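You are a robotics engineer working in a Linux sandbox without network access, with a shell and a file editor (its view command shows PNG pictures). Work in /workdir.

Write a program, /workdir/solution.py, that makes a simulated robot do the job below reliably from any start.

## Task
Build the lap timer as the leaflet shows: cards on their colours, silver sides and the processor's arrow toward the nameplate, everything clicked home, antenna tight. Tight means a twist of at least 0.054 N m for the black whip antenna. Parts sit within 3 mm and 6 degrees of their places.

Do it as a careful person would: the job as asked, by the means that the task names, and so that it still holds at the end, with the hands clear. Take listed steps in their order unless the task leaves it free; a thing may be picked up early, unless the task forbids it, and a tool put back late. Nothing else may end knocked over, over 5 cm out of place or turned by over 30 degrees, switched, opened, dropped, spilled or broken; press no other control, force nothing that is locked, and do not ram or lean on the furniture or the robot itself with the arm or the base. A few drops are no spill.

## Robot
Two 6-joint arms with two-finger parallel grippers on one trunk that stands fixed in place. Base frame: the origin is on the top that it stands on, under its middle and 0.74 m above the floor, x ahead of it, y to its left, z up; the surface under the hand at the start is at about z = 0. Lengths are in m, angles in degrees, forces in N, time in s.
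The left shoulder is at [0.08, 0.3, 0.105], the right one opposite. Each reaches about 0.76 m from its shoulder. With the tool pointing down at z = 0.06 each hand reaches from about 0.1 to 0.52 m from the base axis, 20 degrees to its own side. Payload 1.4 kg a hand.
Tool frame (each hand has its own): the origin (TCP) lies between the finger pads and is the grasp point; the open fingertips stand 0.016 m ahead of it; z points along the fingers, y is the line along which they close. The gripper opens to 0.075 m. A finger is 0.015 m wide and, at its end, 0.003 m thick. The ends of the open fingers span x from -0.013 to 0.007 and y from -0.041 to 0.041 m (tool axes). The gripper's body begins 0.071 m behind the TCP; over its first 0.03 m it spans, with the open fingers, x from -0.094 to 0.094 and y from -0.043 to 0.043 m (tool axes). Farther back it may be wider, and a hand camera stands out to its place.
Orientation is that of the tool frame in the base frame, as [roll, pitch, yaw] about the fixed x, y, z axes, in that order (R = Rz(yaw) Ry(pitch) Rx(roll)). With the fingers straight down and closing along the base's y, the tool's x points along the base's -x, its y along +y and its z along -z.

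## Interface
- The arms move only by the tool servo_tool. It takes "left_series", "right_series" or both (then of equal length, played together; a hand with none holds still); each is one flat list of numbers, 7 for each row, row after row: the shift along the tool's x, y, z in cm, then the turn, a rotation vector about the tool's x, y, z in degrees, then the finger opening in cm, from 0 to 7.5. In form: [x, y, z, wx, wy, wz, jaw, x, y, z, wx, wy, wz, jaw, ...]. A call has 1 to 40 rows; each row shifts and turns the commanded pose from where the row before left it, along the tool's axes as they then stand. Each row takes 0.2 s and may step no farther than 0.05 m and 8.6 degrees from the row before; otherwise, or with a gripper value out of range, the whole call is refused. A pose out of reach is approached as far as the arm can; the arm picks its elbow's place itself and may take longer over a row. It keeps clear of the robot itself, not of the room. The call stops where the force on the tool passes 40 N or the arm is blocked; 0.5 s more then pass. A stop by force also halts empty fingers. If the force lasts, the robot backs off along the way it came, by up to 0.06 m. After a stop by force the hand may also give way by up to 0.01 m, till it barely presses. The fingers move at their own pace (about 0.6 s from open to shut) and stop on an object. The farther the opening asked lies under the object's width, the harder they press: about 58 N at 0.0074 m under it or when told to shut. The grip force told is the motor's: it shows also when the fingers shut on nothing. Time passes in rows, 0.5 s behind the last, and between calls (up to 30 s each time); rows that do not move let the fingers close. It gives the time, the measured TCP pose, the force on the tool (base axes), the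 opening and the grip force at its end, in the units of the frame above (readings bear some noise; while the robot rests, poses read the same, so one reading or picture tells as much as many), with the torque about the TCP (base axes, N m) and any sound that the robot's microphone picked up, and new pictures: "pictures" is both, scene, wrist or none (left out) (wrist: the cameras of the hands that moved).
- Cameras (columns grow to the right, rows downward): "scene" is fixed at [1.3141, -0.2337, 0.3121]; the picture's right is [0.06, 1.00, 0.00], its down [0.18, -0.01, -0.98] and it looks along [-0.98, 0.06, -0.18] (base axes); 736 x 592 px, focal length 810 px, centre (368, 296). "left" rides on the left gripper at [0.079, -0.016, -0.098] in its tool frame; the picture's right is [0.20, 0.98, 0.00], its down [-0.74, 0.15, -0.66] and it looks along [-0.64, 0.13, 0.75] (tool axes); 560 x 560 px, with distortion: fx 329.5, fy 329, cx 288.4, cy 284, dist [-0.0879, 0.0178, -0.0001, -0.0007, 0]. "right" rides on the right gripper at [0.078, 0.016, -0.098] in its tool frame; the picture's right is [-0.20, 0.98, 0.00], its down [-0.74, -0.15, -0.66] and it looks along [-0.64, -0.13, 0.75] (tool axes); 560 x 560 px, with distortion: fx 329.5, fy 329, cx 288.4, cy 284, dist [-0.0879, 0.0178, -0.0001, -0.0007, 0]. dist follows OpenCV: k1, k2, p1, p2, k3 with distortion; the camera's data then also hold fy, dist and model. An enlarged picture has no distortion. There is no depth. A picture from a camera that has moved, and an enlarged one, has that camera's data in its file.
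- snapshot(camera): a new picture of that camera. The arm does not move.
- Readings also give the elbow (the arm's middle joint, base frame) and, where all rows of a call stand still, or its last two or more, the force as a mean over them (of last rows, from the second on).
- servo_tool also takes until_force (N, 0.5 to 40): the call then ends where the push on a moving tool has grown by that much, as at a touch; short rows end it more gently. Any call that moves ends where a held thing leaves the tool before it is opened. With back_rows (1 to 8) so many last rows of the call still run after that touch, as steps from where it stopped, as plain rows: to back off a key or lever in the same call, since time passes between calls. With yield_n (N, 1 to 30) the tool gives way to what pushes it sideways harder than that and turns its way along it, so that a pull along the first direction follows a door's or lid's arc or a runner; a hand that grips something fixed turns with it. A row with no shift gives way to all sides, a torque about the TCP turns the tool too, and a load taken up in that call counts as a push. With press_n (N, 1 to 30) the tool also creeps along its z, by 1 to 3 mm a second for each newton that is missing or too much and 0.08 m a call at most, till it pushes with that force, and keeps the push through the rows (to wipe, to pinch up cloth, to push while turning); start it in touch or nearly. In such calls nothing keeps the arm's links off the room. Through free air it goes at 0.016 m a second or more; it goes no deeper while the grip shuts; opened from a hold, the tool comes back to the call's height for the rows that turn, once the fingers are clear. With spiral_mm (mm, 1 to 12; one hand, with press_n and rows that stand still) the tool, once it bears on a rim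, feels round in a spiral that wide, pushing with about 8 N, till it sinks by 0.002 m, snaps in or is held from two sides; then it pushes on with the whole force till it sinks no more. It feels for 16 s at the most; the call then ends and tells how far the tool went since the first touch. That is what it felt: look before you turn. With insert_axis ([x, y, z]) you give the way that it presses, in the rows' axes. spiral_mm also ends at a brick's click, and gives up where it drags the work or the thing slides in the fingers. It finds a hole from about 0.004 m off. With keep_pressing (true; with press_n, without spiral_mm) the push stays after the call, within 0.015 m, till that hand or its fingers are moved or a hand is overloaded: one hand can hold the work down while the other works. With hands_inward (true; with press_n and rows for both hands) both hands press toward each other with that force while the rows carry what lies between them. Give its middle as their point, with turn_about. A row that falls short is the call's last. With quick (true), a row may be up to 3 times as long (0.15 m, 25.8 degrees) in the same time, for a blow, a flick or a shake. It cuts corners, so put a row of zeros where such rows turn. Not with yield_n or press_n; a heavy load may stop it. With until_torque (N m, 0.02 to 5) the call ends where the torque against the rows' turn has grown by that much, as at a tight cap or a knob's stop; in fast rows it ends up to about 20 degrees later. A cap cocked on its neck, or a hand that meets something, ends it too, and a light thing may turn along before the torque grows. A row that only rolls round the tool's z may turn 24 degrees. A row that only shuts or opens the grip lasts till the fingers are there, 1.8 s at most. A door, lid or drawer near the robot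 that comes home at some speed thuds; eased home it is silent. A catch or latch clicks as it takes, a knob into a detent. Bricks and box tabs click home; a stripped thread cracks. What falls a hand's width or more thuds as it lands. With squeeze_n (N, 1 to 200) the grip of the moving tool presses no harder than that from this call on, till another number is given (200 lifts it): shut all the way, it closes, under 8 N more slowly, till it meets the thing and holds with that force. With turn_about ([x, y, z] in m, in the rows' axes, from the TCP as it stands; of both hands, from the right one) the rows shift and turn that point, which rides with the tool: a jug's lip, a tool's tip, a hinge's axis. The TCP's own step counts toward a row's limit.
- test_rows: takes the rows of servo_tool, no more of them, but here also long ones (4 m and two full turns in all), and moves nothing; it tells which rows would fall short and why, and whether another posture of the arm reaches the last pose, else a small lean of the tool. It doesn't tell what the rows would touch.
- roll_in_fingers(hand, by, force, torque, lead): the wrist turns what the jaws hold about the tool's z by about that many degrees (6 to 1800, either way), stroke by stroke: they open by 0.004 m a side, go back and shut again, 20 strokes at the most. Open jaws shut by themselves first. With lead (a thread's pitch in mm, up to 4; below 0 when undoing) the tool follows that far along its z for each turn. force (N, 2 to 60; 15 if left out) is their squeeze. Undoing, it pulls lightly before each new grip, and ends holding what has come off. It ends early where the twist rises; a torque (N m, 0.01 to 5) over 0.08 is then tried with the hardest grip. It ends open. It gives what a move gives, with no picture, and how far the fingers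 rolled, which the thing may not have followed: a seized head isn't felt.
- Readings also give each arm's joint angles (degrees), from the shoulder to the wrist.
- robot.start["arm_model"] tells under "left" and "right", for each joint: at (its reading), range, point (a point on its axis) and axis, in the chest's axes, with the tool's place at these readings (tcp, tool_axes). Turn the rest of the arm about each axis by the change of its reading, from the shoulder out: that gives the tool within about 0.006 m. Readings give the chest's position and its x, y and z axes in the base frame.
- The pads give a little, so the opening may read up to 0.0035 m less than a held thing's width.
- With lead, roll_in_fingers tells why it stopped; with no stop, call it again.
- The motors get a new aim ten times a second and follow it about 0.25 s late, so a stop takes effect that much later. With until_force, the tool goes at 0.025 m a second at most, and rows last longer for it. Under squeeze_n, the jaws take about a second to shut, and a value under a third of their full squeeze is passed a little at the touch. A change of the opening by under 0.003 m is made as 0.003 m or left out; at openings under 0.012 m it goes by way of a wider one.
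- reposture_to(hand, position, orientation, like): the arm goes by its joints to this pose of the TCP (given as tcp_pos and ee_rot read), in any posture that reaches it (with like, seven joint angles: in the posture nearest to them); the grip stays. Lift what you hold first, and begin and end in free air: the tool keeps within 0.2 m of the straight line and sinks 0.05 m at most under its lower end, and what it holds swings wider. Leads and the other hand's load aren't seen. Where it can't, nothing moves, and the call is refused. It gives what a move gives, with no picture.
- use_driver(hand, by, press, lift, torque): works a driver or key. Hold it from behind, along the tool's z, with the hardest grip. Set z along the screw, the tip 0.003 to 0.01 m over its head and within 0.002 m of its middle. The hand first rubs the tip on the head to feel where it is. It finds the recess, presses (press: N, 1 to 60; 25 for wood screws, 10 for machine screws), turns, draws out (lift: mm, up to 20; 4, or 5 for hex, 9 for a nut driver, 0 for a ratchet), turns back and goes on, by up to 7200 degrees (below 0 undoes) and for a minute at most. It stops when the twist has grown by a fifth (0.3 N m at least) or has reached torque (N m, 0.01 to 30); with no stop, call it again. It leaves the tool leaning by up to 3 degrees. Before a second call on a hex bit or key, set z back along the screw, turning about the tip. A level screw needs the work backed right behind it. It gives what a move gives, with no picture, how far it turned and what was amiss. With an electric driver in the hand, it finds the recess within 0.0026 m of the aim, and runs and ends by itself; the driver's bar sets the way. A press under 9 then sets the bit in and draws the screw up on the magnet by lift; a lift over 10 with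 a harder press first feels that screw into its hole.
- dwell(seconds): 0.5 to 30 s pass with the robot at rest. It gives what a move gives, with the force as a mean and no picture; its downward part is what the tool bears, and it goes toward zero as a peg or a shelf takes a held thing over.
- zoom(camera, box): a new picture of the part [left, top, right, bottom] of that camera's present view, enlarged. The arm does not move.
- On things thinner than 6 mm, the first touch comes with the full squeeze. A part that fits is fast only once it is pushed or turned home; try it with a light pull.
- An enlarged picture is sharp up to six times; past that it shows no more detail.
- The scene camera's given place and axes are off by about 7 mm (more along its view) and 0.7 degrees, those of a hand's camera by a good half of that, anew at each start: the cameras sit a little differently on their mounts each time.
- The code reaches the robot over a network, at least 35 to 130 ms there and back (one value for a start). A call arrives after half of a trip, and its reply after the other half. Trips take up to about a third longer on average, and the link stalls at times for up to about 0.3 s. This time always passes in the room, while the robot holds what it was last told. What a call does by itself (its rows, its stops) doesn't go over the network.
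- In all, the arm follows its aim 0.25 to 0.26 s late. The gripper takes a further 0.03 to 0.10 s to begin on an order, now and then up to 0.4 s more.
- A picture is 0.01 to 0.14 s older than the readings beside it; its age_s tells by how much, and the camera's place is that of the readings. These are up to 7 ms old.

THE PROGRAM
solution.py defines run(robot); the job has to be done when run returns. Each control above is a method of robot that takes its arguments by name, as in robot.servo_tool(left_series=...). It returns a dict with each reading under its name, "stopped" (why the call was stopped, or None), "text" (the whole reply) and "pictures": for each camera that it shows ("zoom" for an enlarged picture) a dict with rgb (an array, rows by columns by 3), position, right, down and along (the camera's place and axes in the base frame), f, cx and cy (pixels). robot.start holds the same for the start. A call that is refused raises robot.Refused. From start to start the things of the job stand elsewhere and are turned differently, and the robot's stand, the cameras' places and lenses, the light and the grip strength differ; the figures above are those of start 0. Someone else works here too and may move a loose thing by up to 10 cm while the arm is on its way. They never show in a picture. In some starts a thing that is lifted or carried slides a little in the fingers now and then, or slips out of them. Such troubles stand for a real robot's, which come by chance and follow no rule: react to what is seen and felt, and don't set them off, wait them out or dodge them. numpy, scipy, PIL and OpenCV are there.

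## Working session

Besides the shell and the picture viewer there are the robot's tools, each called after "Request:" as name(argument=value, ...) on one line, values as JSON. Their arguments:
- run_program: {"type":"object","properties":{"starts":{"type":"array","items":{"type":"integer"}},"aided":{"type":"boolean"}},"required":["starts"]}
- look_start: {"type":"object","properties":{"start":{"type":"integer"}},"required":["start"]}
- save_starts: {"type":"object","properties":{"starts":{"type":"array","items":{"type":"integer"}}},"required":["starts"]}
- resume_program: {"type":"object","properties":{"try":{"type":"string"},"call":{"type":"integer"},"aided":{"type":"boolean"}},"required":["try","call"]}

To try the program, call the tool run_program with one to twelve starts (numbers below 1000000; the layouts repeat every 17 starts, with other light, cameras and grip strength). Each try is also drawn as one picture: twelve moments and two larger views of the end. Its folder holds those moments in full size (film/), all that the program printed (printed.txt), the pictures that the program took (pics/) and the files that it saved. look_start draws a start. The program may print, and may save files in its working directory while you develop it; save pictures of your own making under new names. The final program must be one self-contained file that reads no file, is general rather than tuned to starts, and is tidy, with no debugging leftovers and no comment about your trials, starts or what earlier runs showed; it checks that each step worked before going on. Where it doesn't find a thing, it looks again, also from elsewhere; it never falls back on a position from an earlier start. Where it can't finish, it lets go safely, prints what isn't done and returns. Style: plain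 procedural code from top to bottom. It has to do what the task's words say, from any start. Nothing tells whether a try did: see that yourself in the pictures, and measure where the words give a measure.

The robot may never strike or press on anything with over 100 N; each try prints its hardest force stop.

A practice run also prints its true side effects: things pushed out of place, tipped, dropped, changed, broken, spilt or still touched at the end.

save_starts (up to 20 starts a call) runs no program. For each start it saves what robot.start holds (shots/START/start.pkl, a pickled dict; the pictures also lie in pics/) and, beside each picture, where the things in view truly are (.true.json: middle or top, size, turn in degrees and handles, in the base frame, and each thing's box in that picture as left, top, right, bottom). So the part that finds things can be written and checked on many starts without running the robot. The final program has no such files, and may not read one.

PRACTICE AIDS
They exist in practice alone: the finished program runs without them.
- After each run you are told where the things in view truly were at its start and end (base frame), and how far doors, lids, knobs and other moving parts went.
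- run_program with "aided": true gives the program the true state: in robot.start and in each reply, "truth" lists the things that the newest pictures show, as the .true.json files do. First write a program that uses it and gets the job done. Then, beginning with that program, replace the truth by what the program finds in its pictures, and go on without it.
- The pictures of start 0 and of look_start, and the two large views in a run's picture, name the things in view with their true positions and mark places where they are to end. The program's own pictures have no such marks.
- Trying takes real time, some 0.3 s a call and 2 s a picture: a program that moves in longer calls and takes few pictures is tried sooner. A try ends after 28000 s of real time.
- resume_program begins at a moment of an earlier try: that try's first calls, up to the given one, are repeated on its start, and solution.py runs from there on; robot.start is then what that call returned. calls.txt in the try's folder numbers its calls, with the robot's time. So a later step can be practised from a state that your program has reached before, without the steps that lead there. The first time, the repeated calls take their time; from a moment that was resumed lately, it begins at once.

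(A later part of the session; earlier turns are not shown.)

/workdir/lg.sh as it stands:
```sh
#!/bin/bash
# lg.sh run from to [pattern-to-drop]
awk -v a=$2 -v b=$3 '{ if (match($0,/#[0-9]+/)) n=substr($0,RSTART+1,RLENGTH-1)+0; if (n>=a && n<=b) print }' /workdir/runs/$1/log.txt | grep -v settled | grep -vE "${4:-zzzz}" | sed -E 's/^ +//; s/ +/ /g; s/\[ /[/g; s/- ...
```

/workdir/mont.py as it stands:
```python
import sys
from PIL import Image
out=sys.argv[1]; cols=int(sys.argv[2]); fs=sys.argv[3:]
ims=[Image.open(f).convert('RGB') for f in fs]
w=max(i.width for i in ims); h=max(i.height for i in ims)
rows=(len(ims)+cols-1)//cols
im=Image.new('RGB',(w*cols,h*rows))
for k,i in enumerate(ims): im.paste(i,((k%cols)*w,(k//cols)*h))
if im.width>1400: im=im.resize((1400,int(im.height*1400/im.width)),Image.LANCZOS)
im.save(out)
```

Request:
run_program(starts=[34,35,36,37,38,39,40,43,44,45,46,50], aided=true)

```text
start 34: the program ran to its end; ended at 676 s after 546 calls; force stops 0; side effects: none; picture: runs/029_start34/film.png
truly, at the start (base frame, m): timer base middle [0.485, -0.108, 0.015], turned 91.0 degrees; red receiver card middle [0.234, -0.11, 0.025], turned -2.0 degrees; blue receiver card middle [0.334, -0.113, 0.025], turned -2.0 degrees; green receiver card middle [0.284, -0.111, 0.025], turned -2.0 degrees; yellow receiver card middle [0.184, -0.108, 0.025], turned -2.0 degrees; purple processor board middle [0.33, -0.183, 0.01], turned -152.0 degrees; clear cover middle [0.678, -0.165, 0.035], turned 176.0 degrees; orange log stick middle [0.269, -0.028, 0.03], turned 6.0 degrees; black whip antenna middle [0.207, -0.035, 0.059], turned 96.0 degrees; leaflet middle [0.461, 0.162, 0.133], turned 6.0 degrees; receiver stand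 middle [0.259, -0.11, 0.007], turned -2.0 degrees; small parts stand middle [0.274, -0.027, 0.009], turned 6.0 degrees
truly, at the end (base frame, m): timer base middle [0.4, -0.282, 0.015], turned 91.0 degrees; red receiver card middle [0.383, -0.352, 0.042], turned 91.0 degrees; blue receiver card middle [0.382, -0.306, 0.042], turned 91.0 degrees; green receiver card middle [0.421, -0.351, 0.042], turned 91.0 degrees; yellow receiver card middle [0.42, -0.306, 0.042], turned 90.0 degrees; purple processor board middle [0.4, -0.256, 0.034], turned 91.0 degrees; clear cover middle [0.401, -0.305, 0.051], turned 91.0 degrees; orange log stick middle [0.425, -0.2, 0.04], turned 91.0 degrees; black whip antenna middle [0.375, -0.202, 0.072], turned -176.0 degrees; leaflet middle [0.461, 0.162, 0.133], turned 6.0 degrees; receiver stand middle [0.259, -0.11, 0.007], turned -1.0 degrees; small parts stand middle [0.274, -0.028, 0.009], turned 6.0 degrees
[150] The red card is home.
[198] The blue card is home.
[241] The yellow card is home.
[285] The green card is home.
[332] The processor is home.
[399] The cover is home.
[437] The log stick is home.
[543] The antenna is home.
[546] The lap timer is built.
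calls 546 cpu 69

start 35: the program ran to its end; ended at 695 s after 552 calls; force stops 0; side effects: none; picture: runs/029_start35/film.png
truly, at the start (base frame, m): timer base middle [0.567, -0.139, 0.015], turned 69.0 degrees; red receiver card middle [0.216, -0.172, 0.025], turned 11.0 degrees; blue receiver card middle [0.314, -0.154, 0.025], turned 11.0 degrees; green receiver card middle [0.265, -0.163, 0.025], turned 11.0 degrees; yellow receiver card middle [0.167, -0.181, 0.025], turned 11.0 degrees; purple processor board middle [0.355, -0.043, 0.014], turned -40.0 degrees; clear cover middle [0.808, -0.15, 0.035], turned -23.0 degrees; orange log stick middle [0.26, 0.0, 0.03], turned -1.0 degrees; black whip antenna middle [0.197, 0.001, 0.059], turned 89.0 degrees; leaflet middle [0.51, 0.166, 0.133], turned 1.0 degrees; receiver stand middle [0.24, -0.167, 0.007], turned 11.0 degrees; small parts stand middle [0.265, 0.0, 0.009], turned -1.0 degrees
truly, at the end (base frame, m): timer base middle [0.383, -0.3, 0.015], turned 70.0 degrees; red receiver card middle [0.341, -0.359, 0.042], turned 69.0 degrees; blue receiver card middle [0.357, -0.316, 0.042], turned 69.0 degrees; green receiver card middle [0.377, -0.372, 0.042], turned 69.0 degrees; yellow receiver card middle [0.393, -0.329, 0.042], turned 70.0 degrees; purple processor board middle [0.392, -0.276, 0.034], turned 69.0 degrees; clear cover middle [0.375, -0.322, 0.051], turned 69.0 degrees; orange log stick middle [0.436, -0.233, 0.04], turned 69.0 degrees; black whip antenna middle [0.389, -0.216, 0.072], turned 158.0 degrees; leaflet middle [0.51, 0.166, 0.133], turned 1.0 degrees; receiver stand middle [0.237, -0.167, 0.007], turned 11.0 degrees; small parts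 stand middle [0.265, 0.0, 0.009], turned -1.0 degrees
[127] The red card is home.
[163] The blue card is home.
[203] The yellow card is home.
[243] The green card is home.
[282] The processor is home.
[348] cover: the fingers have lost their hold
[393] The cover is home.
[442] The log stick is home.
[549] The antenna is home.
[552] The lap timer is built.
calls 552 cpu 66

start 36: the program ran to its end; ended at 743 s after 595 calls; force stops 0; side effects: none; picture: runs/029_start36/film.png
truly, at the start (base frame, m): timer base middle [0.556, -0.188, 0.015], turned -95.0 degrees; red receiver card middle [0.22, -0.141, 0.025], turned -38.0 degrees; blue receiver card middle [0.298, -0.203, 0.025], turned -38.0 degrees; green receiver card middle [0.259, -0.172, 0.025], turned -38.0 degrees; yellow receiver card middle [0.18, -0.11, 0.025], turned -38.0 degrees; purple processor board middle [0.131, 0.009, 0.01], turned -78.0 degrees; clear cover middle [0.771, 0.002, 0.035], turned -179.0 degrees; orange log stick middle [0.309, 0.014, 0.03], turned -3.0 degrees; black whip antenna middle [0.246, 0.019, 0.059], turned 87.0 degrees; leaflet middle [0.408, 0.19, 0.133], turned 12.0 degrees; receiver stand middle [0.239, -0.156, 0.007], turned -38.0 degrees; small parts stand middle [0.314, 0.014, 0.009], turned -4.0 degrees
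truly, at the end (base frame, m): timer base middle [0.408, -0.261, 0.015], turned -107.0 degrees; red receiver card middle [0.447, -0.199, 0.042], turned -107.0 degrees; blue receiver card middle [0.433, -0.243, 0.042], turned -107.0 degrees; green receiver card middle [0.41, -0.188, 0.042], turned -107.0 degrees; yellow receiver card middle [0.397, -0.232, 0.042], turned -107.0 degrees; purple processor board middle [0.4, -0.286, 0.034], turned -107.0 degrees; clear cover middle [0.414, -0.239, 0.051], turned -107.0 degrees; orange log stick middle [0.359, -0.331, 0.04], turned -107.0 degrees; black whip antenna middle [0.407, -0.345, 0.072], turned -9.0 degrees; leaflet middle [0.408, 0.19, 0.133], turned 12.0 degrees; receiver stand middle [0.238, -0.158, 0.007], turned -38.0 degrees; small parts stand middle [0.314, 0.014, 0.009], turned -4.0 degrees
[58] red card: the base is not where it was
[140] The red card is home.
[186] The blue card is home.
[224] The yellow card is home.
[268] The green card is home.
[306] The processor is home.
[403] The cover is home.
[446] The log stick is home.
[592] The antenna is home.
[595] The lap timer is built.
calls 595 cpu 89

start 37: the program ran to its end; ended at 697 s after 520 calls; force stops 0; side effects: none; picture: runs/029_start37/film.png
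truly, at the start (base frame, m): timer base middle [0.277, -0.2, 0.015], turned -179.0 degrees; red receiver card middle [0.149, 0.066, 0.025], turned -65.0 degrees; blue receiver card middle [0.192, -0.025, 0.025], turned -65.0 degrees; green receiver card middle [0.17, 0.02, 0.025], turned -65.0 degrees; yellow receiver card middle [0.128, 0.111, 0.025], turned -65.0 degrees; purple processor board middle [0.396, -0.082, 0.01], turned -161.0 degrees; clear cover middle [0.196, -0.448, 0.035], turned -84.0 degrees; orange log stick middle [0.319, 0.134, 0.03], turned -86.0 degrees; black whip antenna middle [0.314, 0.197, 0.059], turned 4.0 degrees; small parts stand middle [0.319, 0.129, 0.009], turned -86.0 degrees; leaflet middle [0.552, -0.126, 0.133], turned -85.0 degrees; receiver stand middle [0.16, 0.043, 0.007], turned -65.0 degrees; wire reel middle [0.63, -0.62, 0.013], turned -10.0 degrees
truly, at the end (base frame, m): timer base middle [0.286, -0.146, 0.015], turned -179.0 degrees; red receiver card middle [0.357, -0.164, 0.042], turned -179.0 degrees; blue receiver card middle [0.31, -0.165, 0.042], turned -180.0 degrees; green receiver card middle [0.356, -0.126, 0.042], turned -179.0 degrees; yellow receiver card middle [0.31, -0.127, 0.042], turned -180.0 degrees; purple processor board middle [0.26, -0.146, 0.034], turned -179.0 degrees; clear cover middle [0.309, -0.146, 0.051], turned 1.0 degrees; orange log stick middle [0.204, -0.121, 0.04], turned -179.0 degrees; black whip antenna middle [0.206, -0.171, 0.072], turned -87.0 degrees; small parts stand middle [0.319, 0.13, 0.009], turned -86.0 degrees; receiver stand middle [0.159, 0.042, 0.007], turned -65.0 degrees; leaflet middle [0.552, -0.126, 0.133], turned -85.0 degrees
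[71] red card: the base is not where it was
[159] The red card is home.
[198] The blue card is home.
[238] The yellow card is home.
[277] The green card is home.
[320] The processor is home.
[367] The cover is home.
[411] The log stick is home.
[517] The antenna is home.
[520] The lap timer is built.
calls 520 cpu 125

start 38: the program ran to its end; ended at 735 s after 563 calls; force stops 0; side effects: none; picture: runs/029_start38/film.png
truly, at the start (base frame, m): timer base middle [0.552, -0.232, 0.015], turned -110.0 degrees; red receiver card middle [0.275, -0.204, 0.025], turned 2.0 degrees; blue receiver card middle [0.375, -0.201, 0.025], turned 2.0 degrees; green receiver card middle [0.325, -0.202, 0.025], turned 2.0 degrees; yellow receiver card middle [0.225, -0.205, 0.025], turned 2.0 degrees; purple processor board middle [0.506, -0.057, 0.01], turned 84.0 degrees; clear cover middle [0.774, -0.128, 0.035], turned -49.0 degrees; orange log stick middle [0.33, -0.011, 0.03], turned -12.0 degrees; black whip antenna middle [0.268, 0.003, 0.059], turned 78.0 degrees; receiver stand middle [0.3, -0.203, 0.007], turned 2.0 degrees; hex driver middle [0.126, 0.48, 0.009], turned -179.0 degrees; hex driver middle [0.126, 0.52, 0.009], turned 180.0 degrees; hex driver middle [0.126, 0.56, 0.009], turned 180.0 degrees; leaflet middle [0.53, 0.229, 0.133], turned -2.0 degrees; small parts stand middle [0.334, -0.012, 0.009], turned -12.0 degrees
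truly, at the end (base frame, m): timer base middle [0.378, -0.317, 0.015], turned -170.0 degrees; red receiver card middle [0.45, -0.324, 0.043], turned -170.0 degrees; blue receiver card middle [0.404, -0.331, 0.042], turned -170.0 degrees; green receiver card middle [0.443, -0.286, 0.043], turned -170.0 degrees; yellow receiver card middle [0.398, -0.294, 0.042], turned -169.0 degrees; purple processor board middle [0.352, -0.321, 0.034], turned -170.0 degrees; clear cover middle [0.4, -0.313, 0.051], turned -170.0 degrees; orange log stick middle [0.293, -0.305, 0.04], turned -170.0 degrees; black whip antenna middle [0.302, -0.354, 0.072], turned -81.0 degrees; hex driver middle [0.126, 0.48, 0.009], turned -179.0 degrees; hex driver middle [0.126, 0.52, 0.009], turned 180.0 degrees; hex driver middle [0.126, 0.56, 0.009], turned 180.0 degrees; receiver stand middle [0.299, -0.203, 0.007], turned 2.0 degrees; leaflet middle [0.53, 0.229, 0.133], turned -2.0 degrees; small parts stand middle [0.334, -0.012, 0.009], turned -12.0 degrees
truly, parts that move: electric screwdriver chuck turns from 0 (shut) to 360 (open) degrees: -0 at the start, -0 to -0 on the way, -0 at the end
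[119] The red card is home.
[159] The blue card is home.
[195] The yellow card is home.
[238] The green card is home.
[277] processor: the processor has missed the mouth of its socket
[302] The processor is home.
[348] cover: there is no free way for the hand
[403] The cover is home.
[441] The log stick is home.
[560] The antenna is home.
[563] The lap timer is built.
calls 563 cpu 80

start 39: the program ran to its end; ended at 686 s after 561 calls; force stops 0; side effects: none; picture: runs/029_start39/film.png
truly, at the start (base frame, m): timer base middle [0.475, -0.076, 0.015], turned 76.0 degrees; red receiver card middle [0.221, -0.184, 0.025], turned 13.0 degrees; blue receiver card middle [0.319, -0.161, 0.025], turned 13.0 degrees; green receiver card middle [0.27, -0.172, 0.025], turned 13.0 degrees; yellow receiver card middle [0.173, -0.196, 0.025], turned 13.0 degrees; purple processor board middle [0.292, 0.028, 0.013], turned 138.0 degrees; clear cover middle [0.74, -0.047, 0.035], turned -135.0 degrees; orange log stick middle [0.21, 0.002, 0.03], turned -19.0 degrees; black whip antenna middle [0.151, 0.022, 0.059], turned 71.0 degrees; receiver stand middle [0.246, -0.178, 0.007], turned 13.0 degrees; hex driver middle [0.126, 0.48, 0.009], turned -179.0 degrees; leaflet middle [0.618, 0.217, 0.133], turned -12.0 degrees; small parts stand middle [0.215, 0.001, 0.009], turned -19.0 degrees
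truly, at the end (base frame, m): timer base middle [0.35, -0.287, 0.015], turned 31.0 degrees; red receiver card middle [0.281, -0.307, 0.042], turned 31.0 degrees; blue receiver card middle [0.32, -0.283, 0.042], turned 32.0 degrees; green receiver card middle [0.3, -0.34, 0.042], turned 31.0 degrees; yellow receiver card middle [0.339, -0.316, 0.042], turned 32.0 degrees; purple processor board middle [0.372, -0.274, 0.034], turned 31.0 degrees; clear cover middle [0.33, -0.299, 0.051], turned -149.0 degrees; orange log stick middle [0.433, -0.267, 0.04], turned 31.0 degrees; black whip antenna middle [0.407, -0.225, 0.072], turned 121.0 degrees; hex driver middle [0.126, 0.48, 0.009], turned -179.0 degrees; receiver stand middle [0.244, -0.179, 0.007], turned 13.0 degrees; leaflet middle [0.618, 0.217, 0.133], turned -12.0 degrees; small parts stand middle [0.215, 0.0, 0.009], turned -19.0 degrees
truly, parts that move: electric screwdriver chuck turns from 0 (shut) to 360 (open) degrees: -0 at the start, -0 to -0 on the way, -0 at the end
[126] The red card is home.
[162] The blue card is home.
[204] The yellow card is home.
[240] The green card is home.
[287] The processor is home.
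[381] The cover is home.
[426] The log stick is home.
[558] The antenna is home.
[561] The lap timer is built.
calls 561 cpu 78

start 40: the program ran to its end; ended at 702 s after 529 calls; force stops 0; side effects: none; picture: runs/029_start40/film.png
truly, at the start (base frame, m): timer base middle [0.451, -0.111, 0.015], turned -47.0 degrees; red receiver card middle [0.183, -0.078, 0.025], turned -18.0 degrees; blue receiver card middle [0.278, -0.109, 0.025], turned -18.0 degrees; green receiver card middle [0.23, -0.093, 0.025], turned -18.0 degrees; yellow receiver card middle [0.135, -0.062, 0.025], turned -18.0 degrees; purple processor board middle [0.218, 0.195, 0.01], turned 99.0 degrees; clear cover middle [0.759, 0.055, 0.035], turned 175.0 degrees; orange log stick middle [0.188, 0.028, 0.03], turned -6.0 degrees; black whip antenna middle [0.126, 0.035, 0.059], turned 84.0 degrees; leaflet middle [0.545, 0.274, 0.133], turned 10.0 degrees; receiver stand middle [0.206, -0.086, 0.007], turned -18.0 degrees; small parts stand middle [0.193, 0.028, 0.009], turned -6.0 degrees
truly, at the end (base frame, m): timer base middle [0.349, -0.23, 0.015], turned 58.0 degrees; red receiver card middle [0.295, -0.279, 0.042], turned 57.0 degrees; blue receiver card middle [0.32, -0.24, 0.042], turned 57.0 degrees; green receiver card middle [0.327, -0.299, 0.042], turned 57.0 degrees; yellow receiver card middle [0.352, -0.261, 0.042], turned 57.0 degrees; purple processor board middle [0.363, -0.208, 0.034], turned 57.0 degrees; clear cover middle [0.336, -0.25, 0.051], turned -123.0 degrees; orange log stick middle [0.414, -0.176, 0.04], turned 58.0 degrees; black whip antenna middle [0.372, -0.149, 0.072], turned 147.0 degrees; leaflet middle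 [0.545, 0.274, 0.133], turned 10.0 degrees; receiver stand middle [0.206, -0.086, 0.007], turned -18.0 degrees; small parts stand middle [0.193, 0.028, 0.009], turned -6.0 degrees
truly, parts that move: electric screwdriver chuck turns from 0 (shut) to 360 (open) degrees: -0 at the start, -0 to -0 on the way, -0 at the end
[123] The red card is home.
[160] The blue card is home.
[201] The yellow card is home.
[237] The green card is home.
[279] The processor is home.
[371] The cover is home.
[413] The log stick is home.
[526] The antenna is home.
[529] The lap timer is built.
calls 529 cpu 61

start 43: the program ran to its end; ended at 785 s after 600 calls; force stops 0; side effects: none; picture: runs/029_start43/film.png
truly, at the start (base frame, m): timer base middle [0.506, -0.045, 0.015], turned 180.0 degrees; red receiver card middle [0.211, -0.153, 0.025], turned 18.0 degrees; blue receiver card middle [0.306, -0.122, 0.025], turned 18.0 degrees; green receiver card middle [0.258, -0.137, 0.025], turned 18.0 degrees; yellow receiver card middle [0.163, -0.169, 0.025], turned 18.0 degrees; purple processor board middle [0.365, 0.079, 0.01], turned 0.0 degrees; clear cover middle [0.768, 0.018, 0.035], turned -99.0 degrees; orange log stick middle [0.181, 0.017, 0.03], turned -6.0 degrees; black whip antenna middle [0.118, 0.023, 0.059], turned 84.0 degrees; receiver stand middle [0.235, -0.145, 0.007], turned 18.0 degrees; leaflet middle [0.549, 0.289, 0.133], turned 6.0 degrees; small parts stand middle [0.186, 0.016, 0.009], turned -6.0 degrees
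truly, at the end (base frame, m): timer base middle [0.343, -0.239, 0.015], turned 45.0 degrees; red receiver card middle [0.281, -0.275, 0.042], turned 45.0 degrees; blue receiver card middle [0.313, -0.242, 0.042], turned 45.0 degrees; green receiver card middle [0.307, -0.302, 0.042], turned 45.0 degrees; yellow receiver card middle [0.34, -0.269, 0.042], turned 45.0 degrees; purple processor board middle [0.361, -0.221, 0.034], turned 45.0 degrees; clear cover middle [0.327, -0.255, 0.051], turned 45.0 degrees; orange log stick middle [0.419, -0.2, 0.04], turned 46.0 degrees; black whip antenna middle [0.383, -0.165, 0.072], turned 140.0 degrees; leaflet middle [0.549, 0.289, 0.133], turned 6.0 degrees; receiver stand middle [0.234, -0.146, 0.007], turned 18.0 degrees; small parts stand middle [0.186, 0.016, 0.009], turned -6.0 degrees
truly, parts that move: electric screwdriver chuck turns from 0 (shut) to 360 (open) degrees: -0 at the start, -0 to -0 on the way, -0 at the end
[130] The red card is home.
[172] The blue card is home.
[207] The yellow card is home.
[245] The green card is home.
[250] processor: the processor is not where it was
[302] The processor is home.
[392] cover: the cover has missed the mouth of its socket
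[393] cover: there is no free way for the hand
[446] The cover is home.
[490] The log stick is home.
[597] The antenna is home.
[600] The lap timer is built.
calls 600 cpu 70

start 44: the program ran to its end; ended at 750 s after 629 calls; force stops 1, the hardest at 40 N; side effects: none; picture: runs/029_start44/film.png
truly, at the start (base frame, m): timer base middle [0.467, 0.031, 0.015], turned 10.0 degrees; red receiver card middle [0.301, -0.133, 0.025], turned 30.0 degrees; blue receiver card middle [0.388, -0.083, 0.025], turned 30.0 degrees; green receiver card middle [0.344, -0.108, 0.025], turned 30.0 degrees; yellow receiver card middle [0.258, -0.158, 0.025], turned 30.0 degrees; purple processor board middle [0.482, -0.122, 0.01], turned -83.0 degrees; clear cover middle [0.695, -0.113, 0.035], turned -50.0 degrees; orange log stick middle [0.203, 0.082, 0.03], turned 36.0 degrees; black whip antenna middle [0.152, 0.045, 0.059], turned 126.0 degrees; receiver stand middle [0.323, -0.12, 0.007], turned 30.0 degrees; leaflet middle [0.586, 0.27, 0.133], turned 11.0 degrees; small parts stand middle [0.207, 0.085, 0.009], turned 36.0 degrees
truly, at the end (base frame, m): timer base middle [0.347, -0.251, 0.015], turned 38.0 degrees; red receiver card middle [0.28, -0.279, 0.042], turned 38.0 degrees; blue receiver card middle [0.316, -0.251, 0.042], turned 37.0 degrees; green receiver card middle [0.303, -0.309, 0.042], turned 38.0 degrees; yellow receiver card middle [0.339, -0.281, 0.042], turned 38.0 degrees; purple processor board middle [0.367, -0.235, 0.034], turned 38.0 degrees; clear cover middle [0.328, -0.265, 0.051], turned 38.0 degrees; orange log stick middle [0.427, -0.222, 0.04], turned 38.0 degrees; black whip antenna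 middle [0.396, -0.183, 0.072], turned 131.0 degrees; leaflet middle [0.586, 0.27, 0.133], turned 11.0 degrees; small parts stand middle [0.207, 0.085, 0.009], turned 36.0 degrees; receiver stand middle [0.322, -0.12, 0.007], turned 30.0 degrees
truly, parts that move: electric screwdriver chuck turns from 0 (shut) to 360 (open) degrees: -0 at the start, -0 to -0 on the way, -0 at the end
[180] red card: stopped in row 2 (right hand): the force on the tool passed its limit at 40 N (the readings are from after the stop); the commanded pose is now the measured one
[206] The red card is home.
[245] The blue card is home.
[286] The yellow card is home.
[324] The green card is home.
[393] The processor is home.
[474] The cover is home.
[510] The log stick is home.
[626] The antenna is home.
[629] The lap timer is built.
calls 629 cpu 78

start 45: the program ran to its end; ended at 505 s after 514 calls; force stops 0; side effects: none; picture: runs/029_start45/film.png
truly, at the start (base frame, m): timer base middle [0.288, -0.185, 0.015], turned -114.0 degrees; red receiver card middle [0.103, 0.069, 0.025], turned -82.0 degrees; blue receiver card middle [0.116, -0.03, 0.025], turned -82.0 degrees; green receiver card middle [0.109, 0.02, 0.025], turned -82.0 degrees; yellow receiver card middle [0.096, 0.119, 0.025], turned -82.0 degrees; purple processor board middle [0.291, -0.017, 0.01], turned -161.0 degrees; clear cover middle [0.181, -0.527, 0.035], turned -53.0 degrees; orange log stick middle [0.35, 0.126, 0.03], turned -84.0 degrees; black whip antenna middle [0.343, 0.189, 0.059], turned 6.0 degrees; leaflet middle [0.546, -0.197, 0.133], turned -83.0 degrees; small parts stand middle [0.35, 0.121, 0.009], turned -84.0 degrees; receiver stand middle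 [0.106, 0.045, 0.007], turned -82.0 degrees; wire reel middle [0.63, -0.62, 0.013], turned -10.0 degrees
truly, at the end (base frame, m): timer base middle [0.289, -0.185, 0.015], turned -114.0 degrees; red receiver card middle [0.335, -0.129, 0.042], turned -115.0 degrees; blue receiver card middle [0.316, -0.171, 0.042], turned -115.0 degrees; green receiver card middle [0.301, -0.113, 0.042], turned -114.0 degrees; yellow receiver card middle [0.282, -0.155, 0.042], turned -114.0 degrees; purple processor board middle [0.278, -0.209, 0.034], turned -115.0 degrees; clear cover middle [0.298, -0.164, 0.051], turned 66.0 degrees; orange log stick middle [0.232, -0.248, 0.04], turned -115.0 degrees; black whip antenna middle [0.366, -0.331, 0.006], turned -56.0 degrees; small parts stand middle [0.351, 0.121, 0.009], turned -84.0 degrees; leaflet middle [0.546, -0.197, 0.133], turned -83.0 degrees; receiver stand middle [0.106, 0.044, 0.007], turned -82.0 degrees
[96] The red card is home.
[138] The blue card is home.
[178] The yellow card is home.
[220] The green card is home.
[262] The processor is home.
[302] The cover is home.
[343] The log stick is home.
[380] antenna: the antenna is not where it was
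[414] antenna: no way to move the antenna
[414] antenna: no way to move the antenna
[414] antenna: no way to move the antenna
[450] antenna: the fingers have not closed on the antenna as they should
[457] antenna: the antenna is not where it was
[471] antenna: the antenna needs another grasp
[474] antenna: no way to move the antenna
[500] antenna: the antenna needs another grasp
[503] antenna: no way to move the antenna
[506] antenna: no way to move the antenna
[509] antenna: no way to move the antenna
[514] Not done: antenna
calls 514 cpu 70

start 46: the program ran to its end; ended at 764 s after 600 calls; force stops 0; side effects: none; picture: runs/029_start46/film.png
truly, at the start (base frame, m): timer base middle [0.539, -0.025, 0.015], turned 88.0 degrees; red receiver card middle [0.171, -0.101, 0.025], turned -9.0 degrees; blue receiver card middle [0.269, -0.117, 0.025], turned -9.0 degrees; green receiver card middle [0.22, -0.109, 0.025], turned -9.0 degrees; yellow receiver card middle [0.121, -0.093, 0.025], turned -9.0 degrees; purple processor board middle [0.378, 0.079, 0.01], turned 75.0 degrees; clear cover middle [0.759, -0.098, 0.035], turned 63.0 degrees; orange log stick middle [0.195, 0.123, 0.03], turned 1.0 degrees; black whip antenna middle [0.132, 0.122, 0.059], turned 91.0 degrees; leaflet middle [0.558, 0.278, 0.133], turned 7.0 degrees; small parts stand middle [0.2, 0.123, 0.009], turned 1.0 degrees; receiver stand middle [0.195, -0.105, 0.007], turned -9.0 degrees
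truly, at the end (base frame, m): timer base middle [0.392, -0.249, 0.015], turned 87.0 degrees; red receiver card middle [0.369, -0.318, 0.042], turned 87.0 degrees; blue receiver card middle [0.372, -0.272, 0.042], turned 86.0 degrees; green receiver card middle [0.407, -0.321, 0.042], turned 87.0 degrees; yellow receiver card middle [0.41, -0.275, 0.042], turned 87.0 degrees; purple processor board middle [0.394, -0.223, 0.034], turned 87.0 degrees; clear cover middle [0.391, -0.272, 0.051], turned -93.0 degrees; orange log stick middle [0.423, -0.17, 0.04], turned 87.0 degrees; black whip antenna middle [0.373, -0.167, 0.072], turned -180.0 degrees; leaflet middle [0.558, 0.278, 0.133], turned 7.0 degrees; small parts stand middle [0.201, 0.123, 0.009], turned 1.0 degrees; receiver stand middle [0.195, -0.106, 0.007], turned -9.0 degrees
truly, parts that move: electric screwdriver chuck turns from 0 (shut) to 360 (open) degrees: -0 at the start, -0 to -0 on the way, -0 at the end
[77] red card: cannot centre the fingers on the base
[95] red card: the fingers have not closed on the base as they should
[168] The red card is home.
[205] blue card: the blue card has not clicked
[226] The blue card is home.
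[272] The yellow card is home.
[316] The green card is home.
[359] The processor is home.
[364] cover: the cover is not where it was
[443] The cover is home.
[481] The log stick is home.
[597] The antenna is home.
[600] The lap timer is built.
calls 600 cpu 78

start 50: the program ran to its end; ended at 406 s after 380 calls; force stops 3, the hardest at 43 N; side effects: none; picture: runs/029_start50/film.png
truly, at the start (base frame, m): timer base middle [0.518, -0.217, 0.015], turned 7.0 degrees; red receiver card middle [0.225, -0.151, 0.025], turned -2.0 degrees; blue receiver card middle [0.325, -0.155, 0.025], turned -2.0 degrees; green receiver card middle [0.275, -0.153, 0.025], turned -2.0 degrees; yellow receiver card middle [0.175, -0.149, 0.025], turned -2.0 degrees; purple processor board middle [0.346, -0.041, 0.016], turned -170.0 degrees; clear cover middle [0.763, -0.069, 0.035], turned -104.0 degrees; orange log stick middle [0.243, -0.006, 0.03], turned 0.0 degrees; black whip antenna middle [0.18, -0.006, 0.059], turned 90.0 degrees; leaflet middle [0.549, 0.198, 0.133], turned 17.0 degrees; receiver stand middle [0.25, -0.152, 0.007], turned -2.0 degrees; small parts stand middle [0.248, -0.006, 0.009], turned 0.0 degrees
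truly, at the end (base frame, m): timer base middle [0.335, -0.295, 0.015], turned 24.0 degrees; red receiver card middle [0.264, -0.305, 0.042], turned 24.0 degrees; blue receiver card middle [0.306, -0.287, 0.042], turned 23.0 degrees; green receiver card middle [0.279, -0.34, 0.042], turned 23.0 degrees; yellow receiver card middle [0.321, -0.322, 0.042], turned 23.0 degrees; purple processor board middle [0.434, -0.078, 0.015], turned -21.0 degrees; clear cover middle [0.763, -0.069, 0.035], turned -104.0 degrees; orange log stick middle [0.243, -0.006, 0.03], turned 0.0 degrees; black whip antenna middle [0.18, -0.006, 0.059], turned 90.0 degrees; leaflet middle [0.549, 0.198, 0.133], turned 17.0 degrees; receiver stand middle [0.25, -0.154, 0.007], turned -2.0 degrees; small parts stand middle [0.248, -0.006, 0.009], turned 0.0 degrees
[111] The red card is home.
[147] The blue card is home.
[182] The yellow card is home.
[220] The green card is home.
[225] processor: the processor is not where it was
[283] processor: stopped in row 3 (right hand): the force on the tool passed its limit at 42 N (the readings are from after the stop); the commanded pose is now the measured one
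[304] processor: stopped in row 3 (right hand): the force on the tool passed its limit at 41 N (the readings are from after the stop); the commanded pose is now the measured one
[326] processor: stopped in row 3 (right hand): the force on the tool passed its limit at 43 N (the readings are from after the stop); the commanded pose is now the measured one
[340] processor: the processor is not where it was
[362] processor: the processor is not where it was
[371] processor: no way to move the processor
[371] processor: no way to move the processor
[378] processor: no way to move the processor
[378] processor: no way to move the processor
[378] processor: no way to move the processor
[378] processor: no way to move the processor
[380] Not done: processor, cover, log stick, antenna
calls 380 cpu 54
```

```bash
cd /workdir; grep -h '^calibrate' runs/029*/log.txt | tr '\n' ';'; echo; ./lg.sh 029_start45 343 382 | cut -c1-200
```

```text
calibrate [0.45, 0.72, 0.66, 0.7] [-1.4  2.1 -1.8 -0.  -0.   0.1];calibrate [0.32, 0.61, 0.66, 0.53] [ 1.1  6.7  0.8  0.1 -0.  -0.1];calibrate [0.51, 0.81] [ 0.9  1.4  0.8 -0.2 -0.   0.1];calibrate [0.74, 0.72, 0.48, 0.43] [-0.5  2.6 -4.9 -0.1 -0.   0.1];calibrate [0.34, 0.82] [-3.  -3.4  6.6 -0.  -0.   0. ];calibrate [0.46, 0.78, 0.65, 0.76] [-0.9 -4.2  3.7 -0.1 -0.   0. ];calibrate [0.61, 0.68, 0.65, 0.65] [-1.   0.4  4.1 -0.  -0.  -0. ];calibrate [0.5, 0.76, 0.69, 0.8] [-1.3 -2.2 -0.1 -0.1 -0.   0.1];calibrate [0.37, 0.78] [ 1.4 -0.3 -3.  -0.  -0.   0.1];calibrate [0.38, 0.37, 0.33, 0.33] [-2.3 -0.1 -0.7  0.   0.  -0. ];calibrate [0.35, 0.74, 0.57, 0.6] [ 1.   2.5  3.1  0.  -0.  -0. ];calibrate [0.4, 0.83] [ 1.5  1.5  5.9 -0.1 -0.   0.1];
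#343 look log stick d2 dr0.15 q 0.91 OK [0.2 -0.4 0.2 -0.5 0 -0.3] | inbase est [81.1 -25.9 40.4] true [80.7 -26.4 40 ] yaw -0.3/-1.0 tilt 0.4/0
PRINT The log stick is home.
>move_part ('antenna', True) @343
>plan_move antenna 
grasp [7.1 0 63.1] lean 45 z[-7.1 0 -7.1] w10 -> base (81,24,20 h0 s0)
>grip antenna 
>travel (342,149,101 h-84 s135) 
#344 t355 2r [-5.9 0.2 -14.2 4.7 -3.1 -2 ] j46 -> (224,-265,119 h-111 s153) g45.8 F[-1.5 0.3 -0.7] Mz-0.01 sl20 
#345 t358 13r [-341.1 -58.2 270.1 -22.5 -21 -21.7] j46 -> (348,145,114 h-83 s134) g45.8 F[-5.7 -6.3 -2.5] Mz-0.04 sl43 
#346 t359 2r [2.9 2.5 5.4 -0.3 -0.1 0.1] j46 -> (346,149,110 h-82 s134) g45.8 F[5.2 4.6 2.5] Mz0.01 sl43 
#347 look parts stand d5 dr1.00 q 0.71 0.74 OK [0.5 -0.7 0.4 0 0.1 -1.7] | err [-4.8 -1.3 0 ] yaw -1.0 tilt 0.0/0
#348 look antenna d2 dr0.15 q 0.90 OK [0.4 0 0.4 0 0.3 -0.1] | err [-3.7 -1.9 0.3] yaw -91.1 tilt 0.3/0
#349 t361 3r [4.6 -1.5 20.9 1.1 -0.2 1.7] j46 -> (344,160,92 h-84 s134) g45.8 F[0.9 -0.3 0.8] Mz0.01 sl45 
#350 look antenna d1 dr0.26 q 0.89 OK [0.4 0.2 0 0 0.1 0 ] | err [-3.7 -2 0.3] yaw -91.1 tilt 0.4/0
>close_in antenna 
#351 t362 4r [0.6 -1.7 22.7 0.5 0.2 0.1] j46 -> (343,175,74 h-84 s134) g45.8 F[-1.9 -1.9 -0.6] Mz0.05 sl45 
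#352 look antenna d1 dr0.26 q 0.86 OK [0.1 0.1 -0.1 0 0 0 ] | err [-3.7 -2 0.3] yaw -91.1 tilt 0.4/0
#353 t364 2r [-1.9 -1.3 -0.6 -0.1 0 -0.2] j46 -> (345,177,75 h-85 s134) g45.8 F[-7.3 -8.7 -2 ] Mz0.08 sl43 
#354 look antenna d1 dr0.18 q 0.87 OK [-0.1 0.5 -0.2 0 0 0 ] | err [-3.6 -1.9 0.2] yaw -91.1 tilt 0.4/0
#355 t365 1r [0 0 0 0 0 0] j0 -> (346,178,76 h-84 s134) g8.5 F[0.9 0.2 -0.4] Mz-0.01 sl43 
>lift antenna 
#356 t367 6r [-11.5 0 -11.1 0 0 0 ] j0 -> (345,177,86 h-85 s134) g8.5 F[-0.8 -1.4 -1.5] Mz0.06 sl41 
#357 t368 3r [-10.8 0.1 -10.5 0 0 0 ] j0 -> (344,177,98 h-85 s134) g8.6 F[-0.9 -0.8 -0.9] Mz0.04 sl38 
#358 look antenna d2 dr0.27 q 0.02 0.12 0.80 OK [-0.1 2.6 0.7 -0.4 -0.5 -0.2] | inbase est [-363.1 -105.4 83 ] true [-363.6 -102.8 81 ] yaw 29.5/121.0 tilt 1.3/1
>plan_move antenna 
grasp [6.3 -0.8 61.6] lean 46 z[-7.1 0.1 -7 ] w10 -> base (81,24,20 h0 s0)
>put antenna 
>travel (268,-276,138 h-114 s134) 
#359 t370 5r [-23 31.7 -71.3 1.8 -3 -1.9] j0 -> (316,140,165 h-82 s131) g8.6 F[5.7 4.4 2.9] Mz0.02 sl48 
#360 t375 24r [284.6 16.8 -345.6 29.8 5 11.7] j0 -> (255,-281,184 h-100 s131) g8.6 F[1 0.6 3 ] Mz-0.07 sl12 
#361 t377 4r [29.1 -7.5 32.2 -9.1 1.3 9.3] j0 -> (269,-283,144 h-113 s133) g8.6 F[-2 2.4 -2.3] Mz-0.03 sl14 
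#362 t378 2r [1 -0.6 0.3 -0.2 0.6 0.2] j0 -> (269,-282,141 h-114 s133) g8.6 F[0.6 -0.2 0 ] Mz0.05 sl14 
#363 look base d5 dr1.00 q 0.85 OK [-5.8 0.2 0.1 -0.2 0 0.6] | err [-4.4 0 -0.1] yaw -0.2 tilt 0.0/0
#364 look antenna d2 dr0.15 q 0.64 0.64 0.61 0.44 0.64 0.31 0.52 0.19 0.20 OK [1 0.5 0.5 0.3 -0.9 0 ] | inbase est [85.9 21.1 129.3] true [85.1 20.4 127 ] yaw -0.4/92.0 tilt 1.0/1
#365 t380 4r [12.8 -2.8 18.3 -0.2 -1 -0.4] j0 -> (274,-282,119 h-113 s133) g8.5 F[-0.7 -0.5 0.5] Mz0.00 sl20 
#366 look base d1 dr0.26 q 0.81 OK [0.2 0.2 -0.1 0 -0.1 0 ] | err [-4.4 -0.1 -0.1] yaw -0.2 tilt 0.0/0
#366 look antenna d2 dr0.15 q 0.59 0.59 0.62 0.46 0.58 0.43 0.37 0.29 0.22 OK [0 0 0 0 0 0] | inbase est [83.3 25.4 107.4] true [82.1 24.5 105 ] yaw -0.0/93.0 tilt 0.7/1
#367 t382 4r [13.1 1.5 15.1 -0.4 -0.5 0.4] j0 -> (275,-279,100 h-113 s133) g8.6 F[-1.7 1.6 -1.6] Mz-0.04 sl25 
#368 look base d1 dr0.24 q 0.77 OK [0.9 0.2 0.2 -0.2 0.1 -0.2] | err [-4.4 -0.4 -0.1] yaw -0.3 tilt 0.0/0
#368 look antenna d2 dr0.15 q 0.58 0.58 0.56 0.44 0.51 0.42 0.28 0.36 0.28 OK [0.3 0.2 -0.4 0.1 -0.4 0 ] | inbase est [79.3 24.6 87.1] true [78.1 23.8 86 ] yaw 0.0/93.0 tilt 0.6/2
#369 t384 2r [4.9 0.5 1.7 -0.2 -0.5 0.3] j0 -> (274,-279,95 h-114 s132) g8.6 F[1.3 1.5 0.6] Mz-0.01 sl26 
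#370 look base d1 dr0.18 q 0.76 OK [0.8 0.7 0.1 0 -0.1 0 ] | err [-4.3 -0.9 -0.1] yaw -0.3 tilt 0.0/0
#370 look antenna d2 dr0.15 q 0.48 0.48 0.48 0.43 0.49 0.46 0.25 0.33 0.18 OK [0 0 0 0 0 0] | inbase est [78.9 23 82.3] true [78.9 22 81 ] yaw 0.2/93.0 tilt 0.2/2
#371 t385 2r [2.2 -1.1 -1.1 0.2 -0.1 0 ] j0 -> (274,-281,94 h-113 s132) g8.6 F[-0.1 0.7 0.3] Mz-0.02 sl25 
#372 look base d1 dr0.17 q 0.75 0.75 OK [0.4 0.1 0.1 0 0 0 ] | err [-4.3 -1.1 -0.1] yaw -0.3 tilt 0.0/0
#372 look antenna d2 dr0.15 q 0.50 0.50 0.49 0.44 0.41 0.44 0.26 0.33 0.18 OK [0 0 0 0 0 0] | inbase est [80.6 23.9 81.8] true [80.7 22.8 80 ] yaw 0.2/93.0 tilt 0.1/2
#373 t387 4r [6.4 -0.1 5.2 0.1 0 0.1] j0 -> (275,-281,94 h-114 s131) g8.6 F[2 -2.2 6.7] Mz-0.02 sl26 
#374 t389 3r [-5.2 -0.1 -4.5 0 0 0 ] j0 -> (274,-281,94 h-114 s131) g8.5 F[-1.5 1.6 0 ] Mz-0.01 sl26 
>let_go 
#375 t390 1r [0 0 0 0 0 0] j22 -> (274,-280,94 h-114 s131) g22.6 F[-0.8 0.6 0.2] Mz-0.02 sl26 
#376 t391 4r [0.3 -0.1 -18 0.1 0 0 ] j22 -> (266,-292,103 h-114 s131) g22.6 F[-0.6 1.6 -0.6] Mz-0.03 sl19 
#377 t392 3r [-8.8 0 -19.9 0.1 0 0 ] j22 -> (263,-300,122 h-115 s131) g22.6 F[-1.4 1.6 -1.9] Mz0.00 sl11 
#378 look base d5 dr0.35 q 0.65 0.65 0.65 OK [-1.6 -0.7 0.3 0 -0.1 0 ] | err [-4.2 0.5 -0.1] yaw -0.4 tilt 0.0/0
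#379 look antenna d2 dr0.15 q 0.11 0.11 0.18 0.09 0.03 0.14 0.12 FAIL [0 0 0 0 0 0] | inbase est [81.1 24.1 72.5] true [53.8 80.9 16 ] yaw -0.0/-30.0 tilt 0.0/103
#380 look antenna d6 dr0.15 q 0.09 0.16 0.17 0.17 0.27 0.19 0.19 FAIL [0 0 0 0 0 0] | inbase est [81.1 24.1 72.5] true [53.8 80.9 16 ] yaw -0.0/-30.0 tilt 0.0/103
PRINT antenna: the antenna is not where it was
>back_off 
>let_go 
#381 t395 1r [0 0 0 0 0 0] j23 -> (263,-300,122 h-115 s131) g22.6 F[-0.5 1.7 0.1] Mz0.00 sl11 
#382 t396 4r [0.3 -0.1 -18 0.1 0 0 ] j23 -> (258,-313,134 h-114 s131) g22.6 F[-0.3 1.6 -0.8] Mz0.02 sl5 
```

```bash
cd /workdir; for r in runs/029_start*; do echo $r; n=$(grep -n '>put antenna' $r/log.txt | head -1 | cut -d: -f1); [ -n "$n" ] && sed -n "$n,+45p" $r/log.txt | grep -B4 -A5 -m1 '>let_go' | grep -E 'look antenna|^ *#[0-9]+ t.* j0' | sed -E 's/^ +//; s/ +/ /g; s/\[ /[/g; s/q .*\|//' | cut -c1-150; done; python3 mont.py pics/m.png 4 runs/029_start45/v000*cal*.jpg runs/029_start34/v00*cal*.jpg runs/029_start45/v03{58,64,70,72}_antenna*.jpg runs/029_start45/v0372_base.jpg runs/029_start45/v0379*
```

```text
runs/029_start34
#462 look antenna d2 dr0.15  inbase est [80.7 23.8 81.7] true [82.4 23.6 82. ] yaw 0.1/90.0 tilt 0.2/1
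#463 t524 4r [-0.1 0.4 8.2 0.2 0.1 0.1] j0 -> (373,-196,86 h-90 s178) g8.4 F[2.9 0.8 2.7] Mz0.03 sl21 
#464 t526 2r [-0.1 -0. -2. 0. 0. 0. ] j0 -> (373,-196,86 h-90 s178) g8.4 F[0.1 -1.3 0.5] Mz0.02 sl21 
#469 look antenna d2 dr0.15  inbase est [80.5 24. 73.6] true [81.4 24.6 75. ] yaw 0.1/92.0 tilt 0.6/0
runs/029_start35
#472 look antenna d2 dr0.15  inbase est [81. 24.3 81.2] true [80.9 23.6 82. ] yaw -0.1/90.0 tilt 0.1/1
#473 t543 4r [-0.2 -0.6 7.7 0.1 0. -0.1] j0 -> (393,-216,90 h-111 s177) g8.5 F[1. -0.4 1.1] Mz0.04 sl13 
#474 t544 2r [0. 0.1 -2.6 0. 0. 0. ] j0 -> (392,-216,90 h-111 s177) g8.5 F[-1.6 -1.8 -0.6] Mz0.01 sl12 
#479 look antenna d2 dr0.15  inbase est [80.7 24. 73.5] true [80.9 23.6 75. ] yaw 0.1/88.0 tilt 0.5/0
runs/029_start36
#478 look antenna d2 dr0.15  inbase est [81. 24.1 81.1] true [82. 24.6 81. ] yaw 0.1/91.0 tilt 0.4/1
#479 t542 4r [-0.1 0. 7.6 0.2 -0.3 0.1] j0 -> (401,-343,89 h82 s180) g9.2 F[0.5 -0.4 1.8] Mz-0.02 sl18 
#480 t543 2r [0. -0. -1.6 0. 0. 0. ] j0 -> (401,-343,89 h82 s180) g9.2 F[-0.3 0.1 1.1] Mz-0.02 sl18 
#485 look antenna d2 dr0.15  inbase est [80.8 24.3 73.7] true [81. 24.4 75. ] yaw 0.0/91.0 tilt 0.4/0
runs/029_start37
#438 look antenna d2 dr0.15  inbase est [81.4 24. 81.8] true [80.4 22.6 80. ] yaw 0.5/91.0 tilt 0.1/0
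#439 t535 4r [5.3 -0.1 6.3 0.3 0. 0.4] j0 -> (203,-179,80 h179 s138) g9.1 F[-2.5 -0.7 4.1] Mz-0.01 sl31 
#440 t536 2r [-1.3 0. -1.4 0. 0. 0. ] j0 -> (203,-180,80 h179 s138) g9.1 F[-2.1 -0.4 2.1] Mz-0.03 sl31 
#445 look antenna d2 dr0.15  inbase est [81.2 24.2 73.5] true [80.4 23.6 75. ] yaw -0.1/92.0 tilt 0.1/0
runs/029_start38
#473 look antenna d2 dr0.15  inbase est [81.4 23.8 80.6] true [81.8 24.5 80. ] yaw -0.0/89.0 tilt 0.2/1
#474 t561 4r [0.2 0.7 7.1 -0. -0.2 -0. ] j0 -> (301,-348,86 h57 s177) g8.3 F[1.2 -0.6 2. ] Mz-0.02 sl15 
#475 t562 2r [-0.1 -0.1 -2.5 0. 0. 0. ] j0 -> (301,-347,86 h57 s177) g8.3 F[-0.9 -1.3 0.3] Mz0.02 sl14 
#480 look antenna d2 dr0.15  inbase est [80.8 23.8 73.7] true [80.9 24.7 75. ] yaw -0.0/88.0 tilt 0.6/0
runs/029_start39
#467 look antenna d2 dr0.15  inbase est [80.1 23.6 81.3] true [79.9 24.3 82. ] yaw 0.2/90.0 tilt 0.2/1
#468 t522 4r [-0.7 0.9 7.8 0.1 0.1 0.2] j0 -> (411,-222,91 h-145 s176) g8.4 F[-0.5 0. 1.1] Mz0.03 sl17 
#469 t523 2r [-0.2 -0.2 -3.7 0. 0. 0. ] j0 -> (410,-222,93 h-145 s176) g8.4 F[-2.8 -1.4 -1.6] Mz0.00 sl17 
#474 look antenna d2 dr0.15  inbase est [80.6 24.5 73.2] true [81.3 24.6 75. ] yaw -0.0/89.0 tilt 0.7/0
runs/029_start40
#441 look antenna d2 dr0.15  inbase est [80.9 23.7 80.2] true [82.9 22.9 80. ] yaw 0.1/90.0 tilt 0.3/2
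#442 t540 4r [-0.4 0.3 6.7 0.1 -0.3 0.1] j0 -> (374,-151,89 h-123 s178) g8.5 F[6.6 3. 5.7] Mz0.06 sl12 
#443 t540 2r [0. 0. -1.6 0. 0. 0. ] j0 -> (374,-152,89 h-123 s178) g8.5 F[1. 0.4 1.2] Mz0.02 sl12 
#448 look antenna d2 dr0.15  inbase est [80.5 24.2 73.3] true [81. 24. 75.] yaw -0.0/88.0 tilt 0.7/0
runs/029_start43
#518 look antenna d2 dr0.15  inbase est [80.8 23.8 79.9] true [79.5 26.1 78. ] yaw 0.2/90.0 tilt 0.3/2
#519 t627 4r [-0.1 -0.4 6.4 0.1 -0.3 0.2] j0 -> (385,-171,89 h-46 s179) g8.5 F[0.5 -0.8 1. ] Mz0.04 sl12 
#520 t628 2r [-0.1 0. -3.2 0. 0. 0. ] j0 -> (385,-171,89 h-46 s179) g8.5 F[-1.1 0. -1.9] Mz0.04 sl12 
#525 look antenna d2 dr0.15  inbase est [81.2 23.9 73.4] true [81.3 24.7 75. ] yaw -0.0/90.0 tilt 0.3/0
runs/029_start44
#537 look antenna d2 dr0.15  inbase est [81.3 23.7 80.7] true [81.6 23.4 81. ] yaw 0.2/90.0 tilt 0.1/1
#538 t588 4r [-0.2 0.3 7.2 0.1 0.1 0.2] j0 -> (397,-184,88 h-136 s177) g9.1 F[0.8 0.3 1.4] Mz0.00 sl10 
#539 t588 2r [0.1 0. -1.3 0. 0. 0. ] j0 -> (397,-184,88 h-136 s177) g9.1 F[0.4 0.1 0.5] Mz-0.01 sl10 
#544 look antenna d2 dr0.15  inbase est [80.6 24.4 73.1] true [80.9 24.1 75. ] yaw 0.0/89.0 tilt 0.6/0
runs/029_start45
#372 look antenna d2 dr0.15  inbase est [80.6 23.9 81.8] true [80.7 22.8 80. ] yaw 0.2/93.0 tilt 0.1/2
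#373 t387 4r [6.4 -0.1 5.2 0.1 0. 0.1] j0 -> (275,-281,94 h-114 s131) g8.6 F[2. -2.2 6.7] Mz-0.02 sl26 
#374 t389 3r [-5.2 -0.1 -4.5 0. 0. 0. ] j0 -> (274,-281,94 h-114 s131) g8.5 F[-1.5 1.6 0. ] Mz-0.01 sl26 
#379 look antenna d2 dr0.15  inbase est [81.1 24.1 72.5] true [53.8 80.9 16. ] yaw -0.0/-30.0 tilt 0.0/103
runs/029_start46
#510 look antenna d2 dr0.15  inbase est [81.4 24.4 80.2] true [82.2 23.9 80. ] yaw -0.1/89.0 tilt 0.4/1
#511 t601 4r [0.2 -0.5 6.6 0.3 -0.2 -0.1] j0 -> (376,-174,87 h-91 s177) g9.0 F[3.1 1.7 3. ] Mz-0.02 sl14 
#512 t602 2r [0.1 0.1 -2. 0. 0. 0. ] j0 -> (375,-173,87 h-91 s177) g9.0 F[7.4 3.8 1.8] Mz0.06 sl14 
#517 look antenna d2 dr0.15  inbase est [80.9 24.2 73.4] true [81.2 23.8 75. ] yaw 0.0/90.0 tilt 0.3/0
runs/029_start50Traceback (most recent call last):
  File "/workdir/mont.py", line 4, in <module>
    ims=[Image.open(f).convert('RGB') for f in fs]
         ~~~~~~~~~~^^^
    fp = builtins.open(filename, "rb")
FileNotFoundError: [Errno 2] No such file or directory: 'runs/029_start45/v000*cal*.jpg'
```

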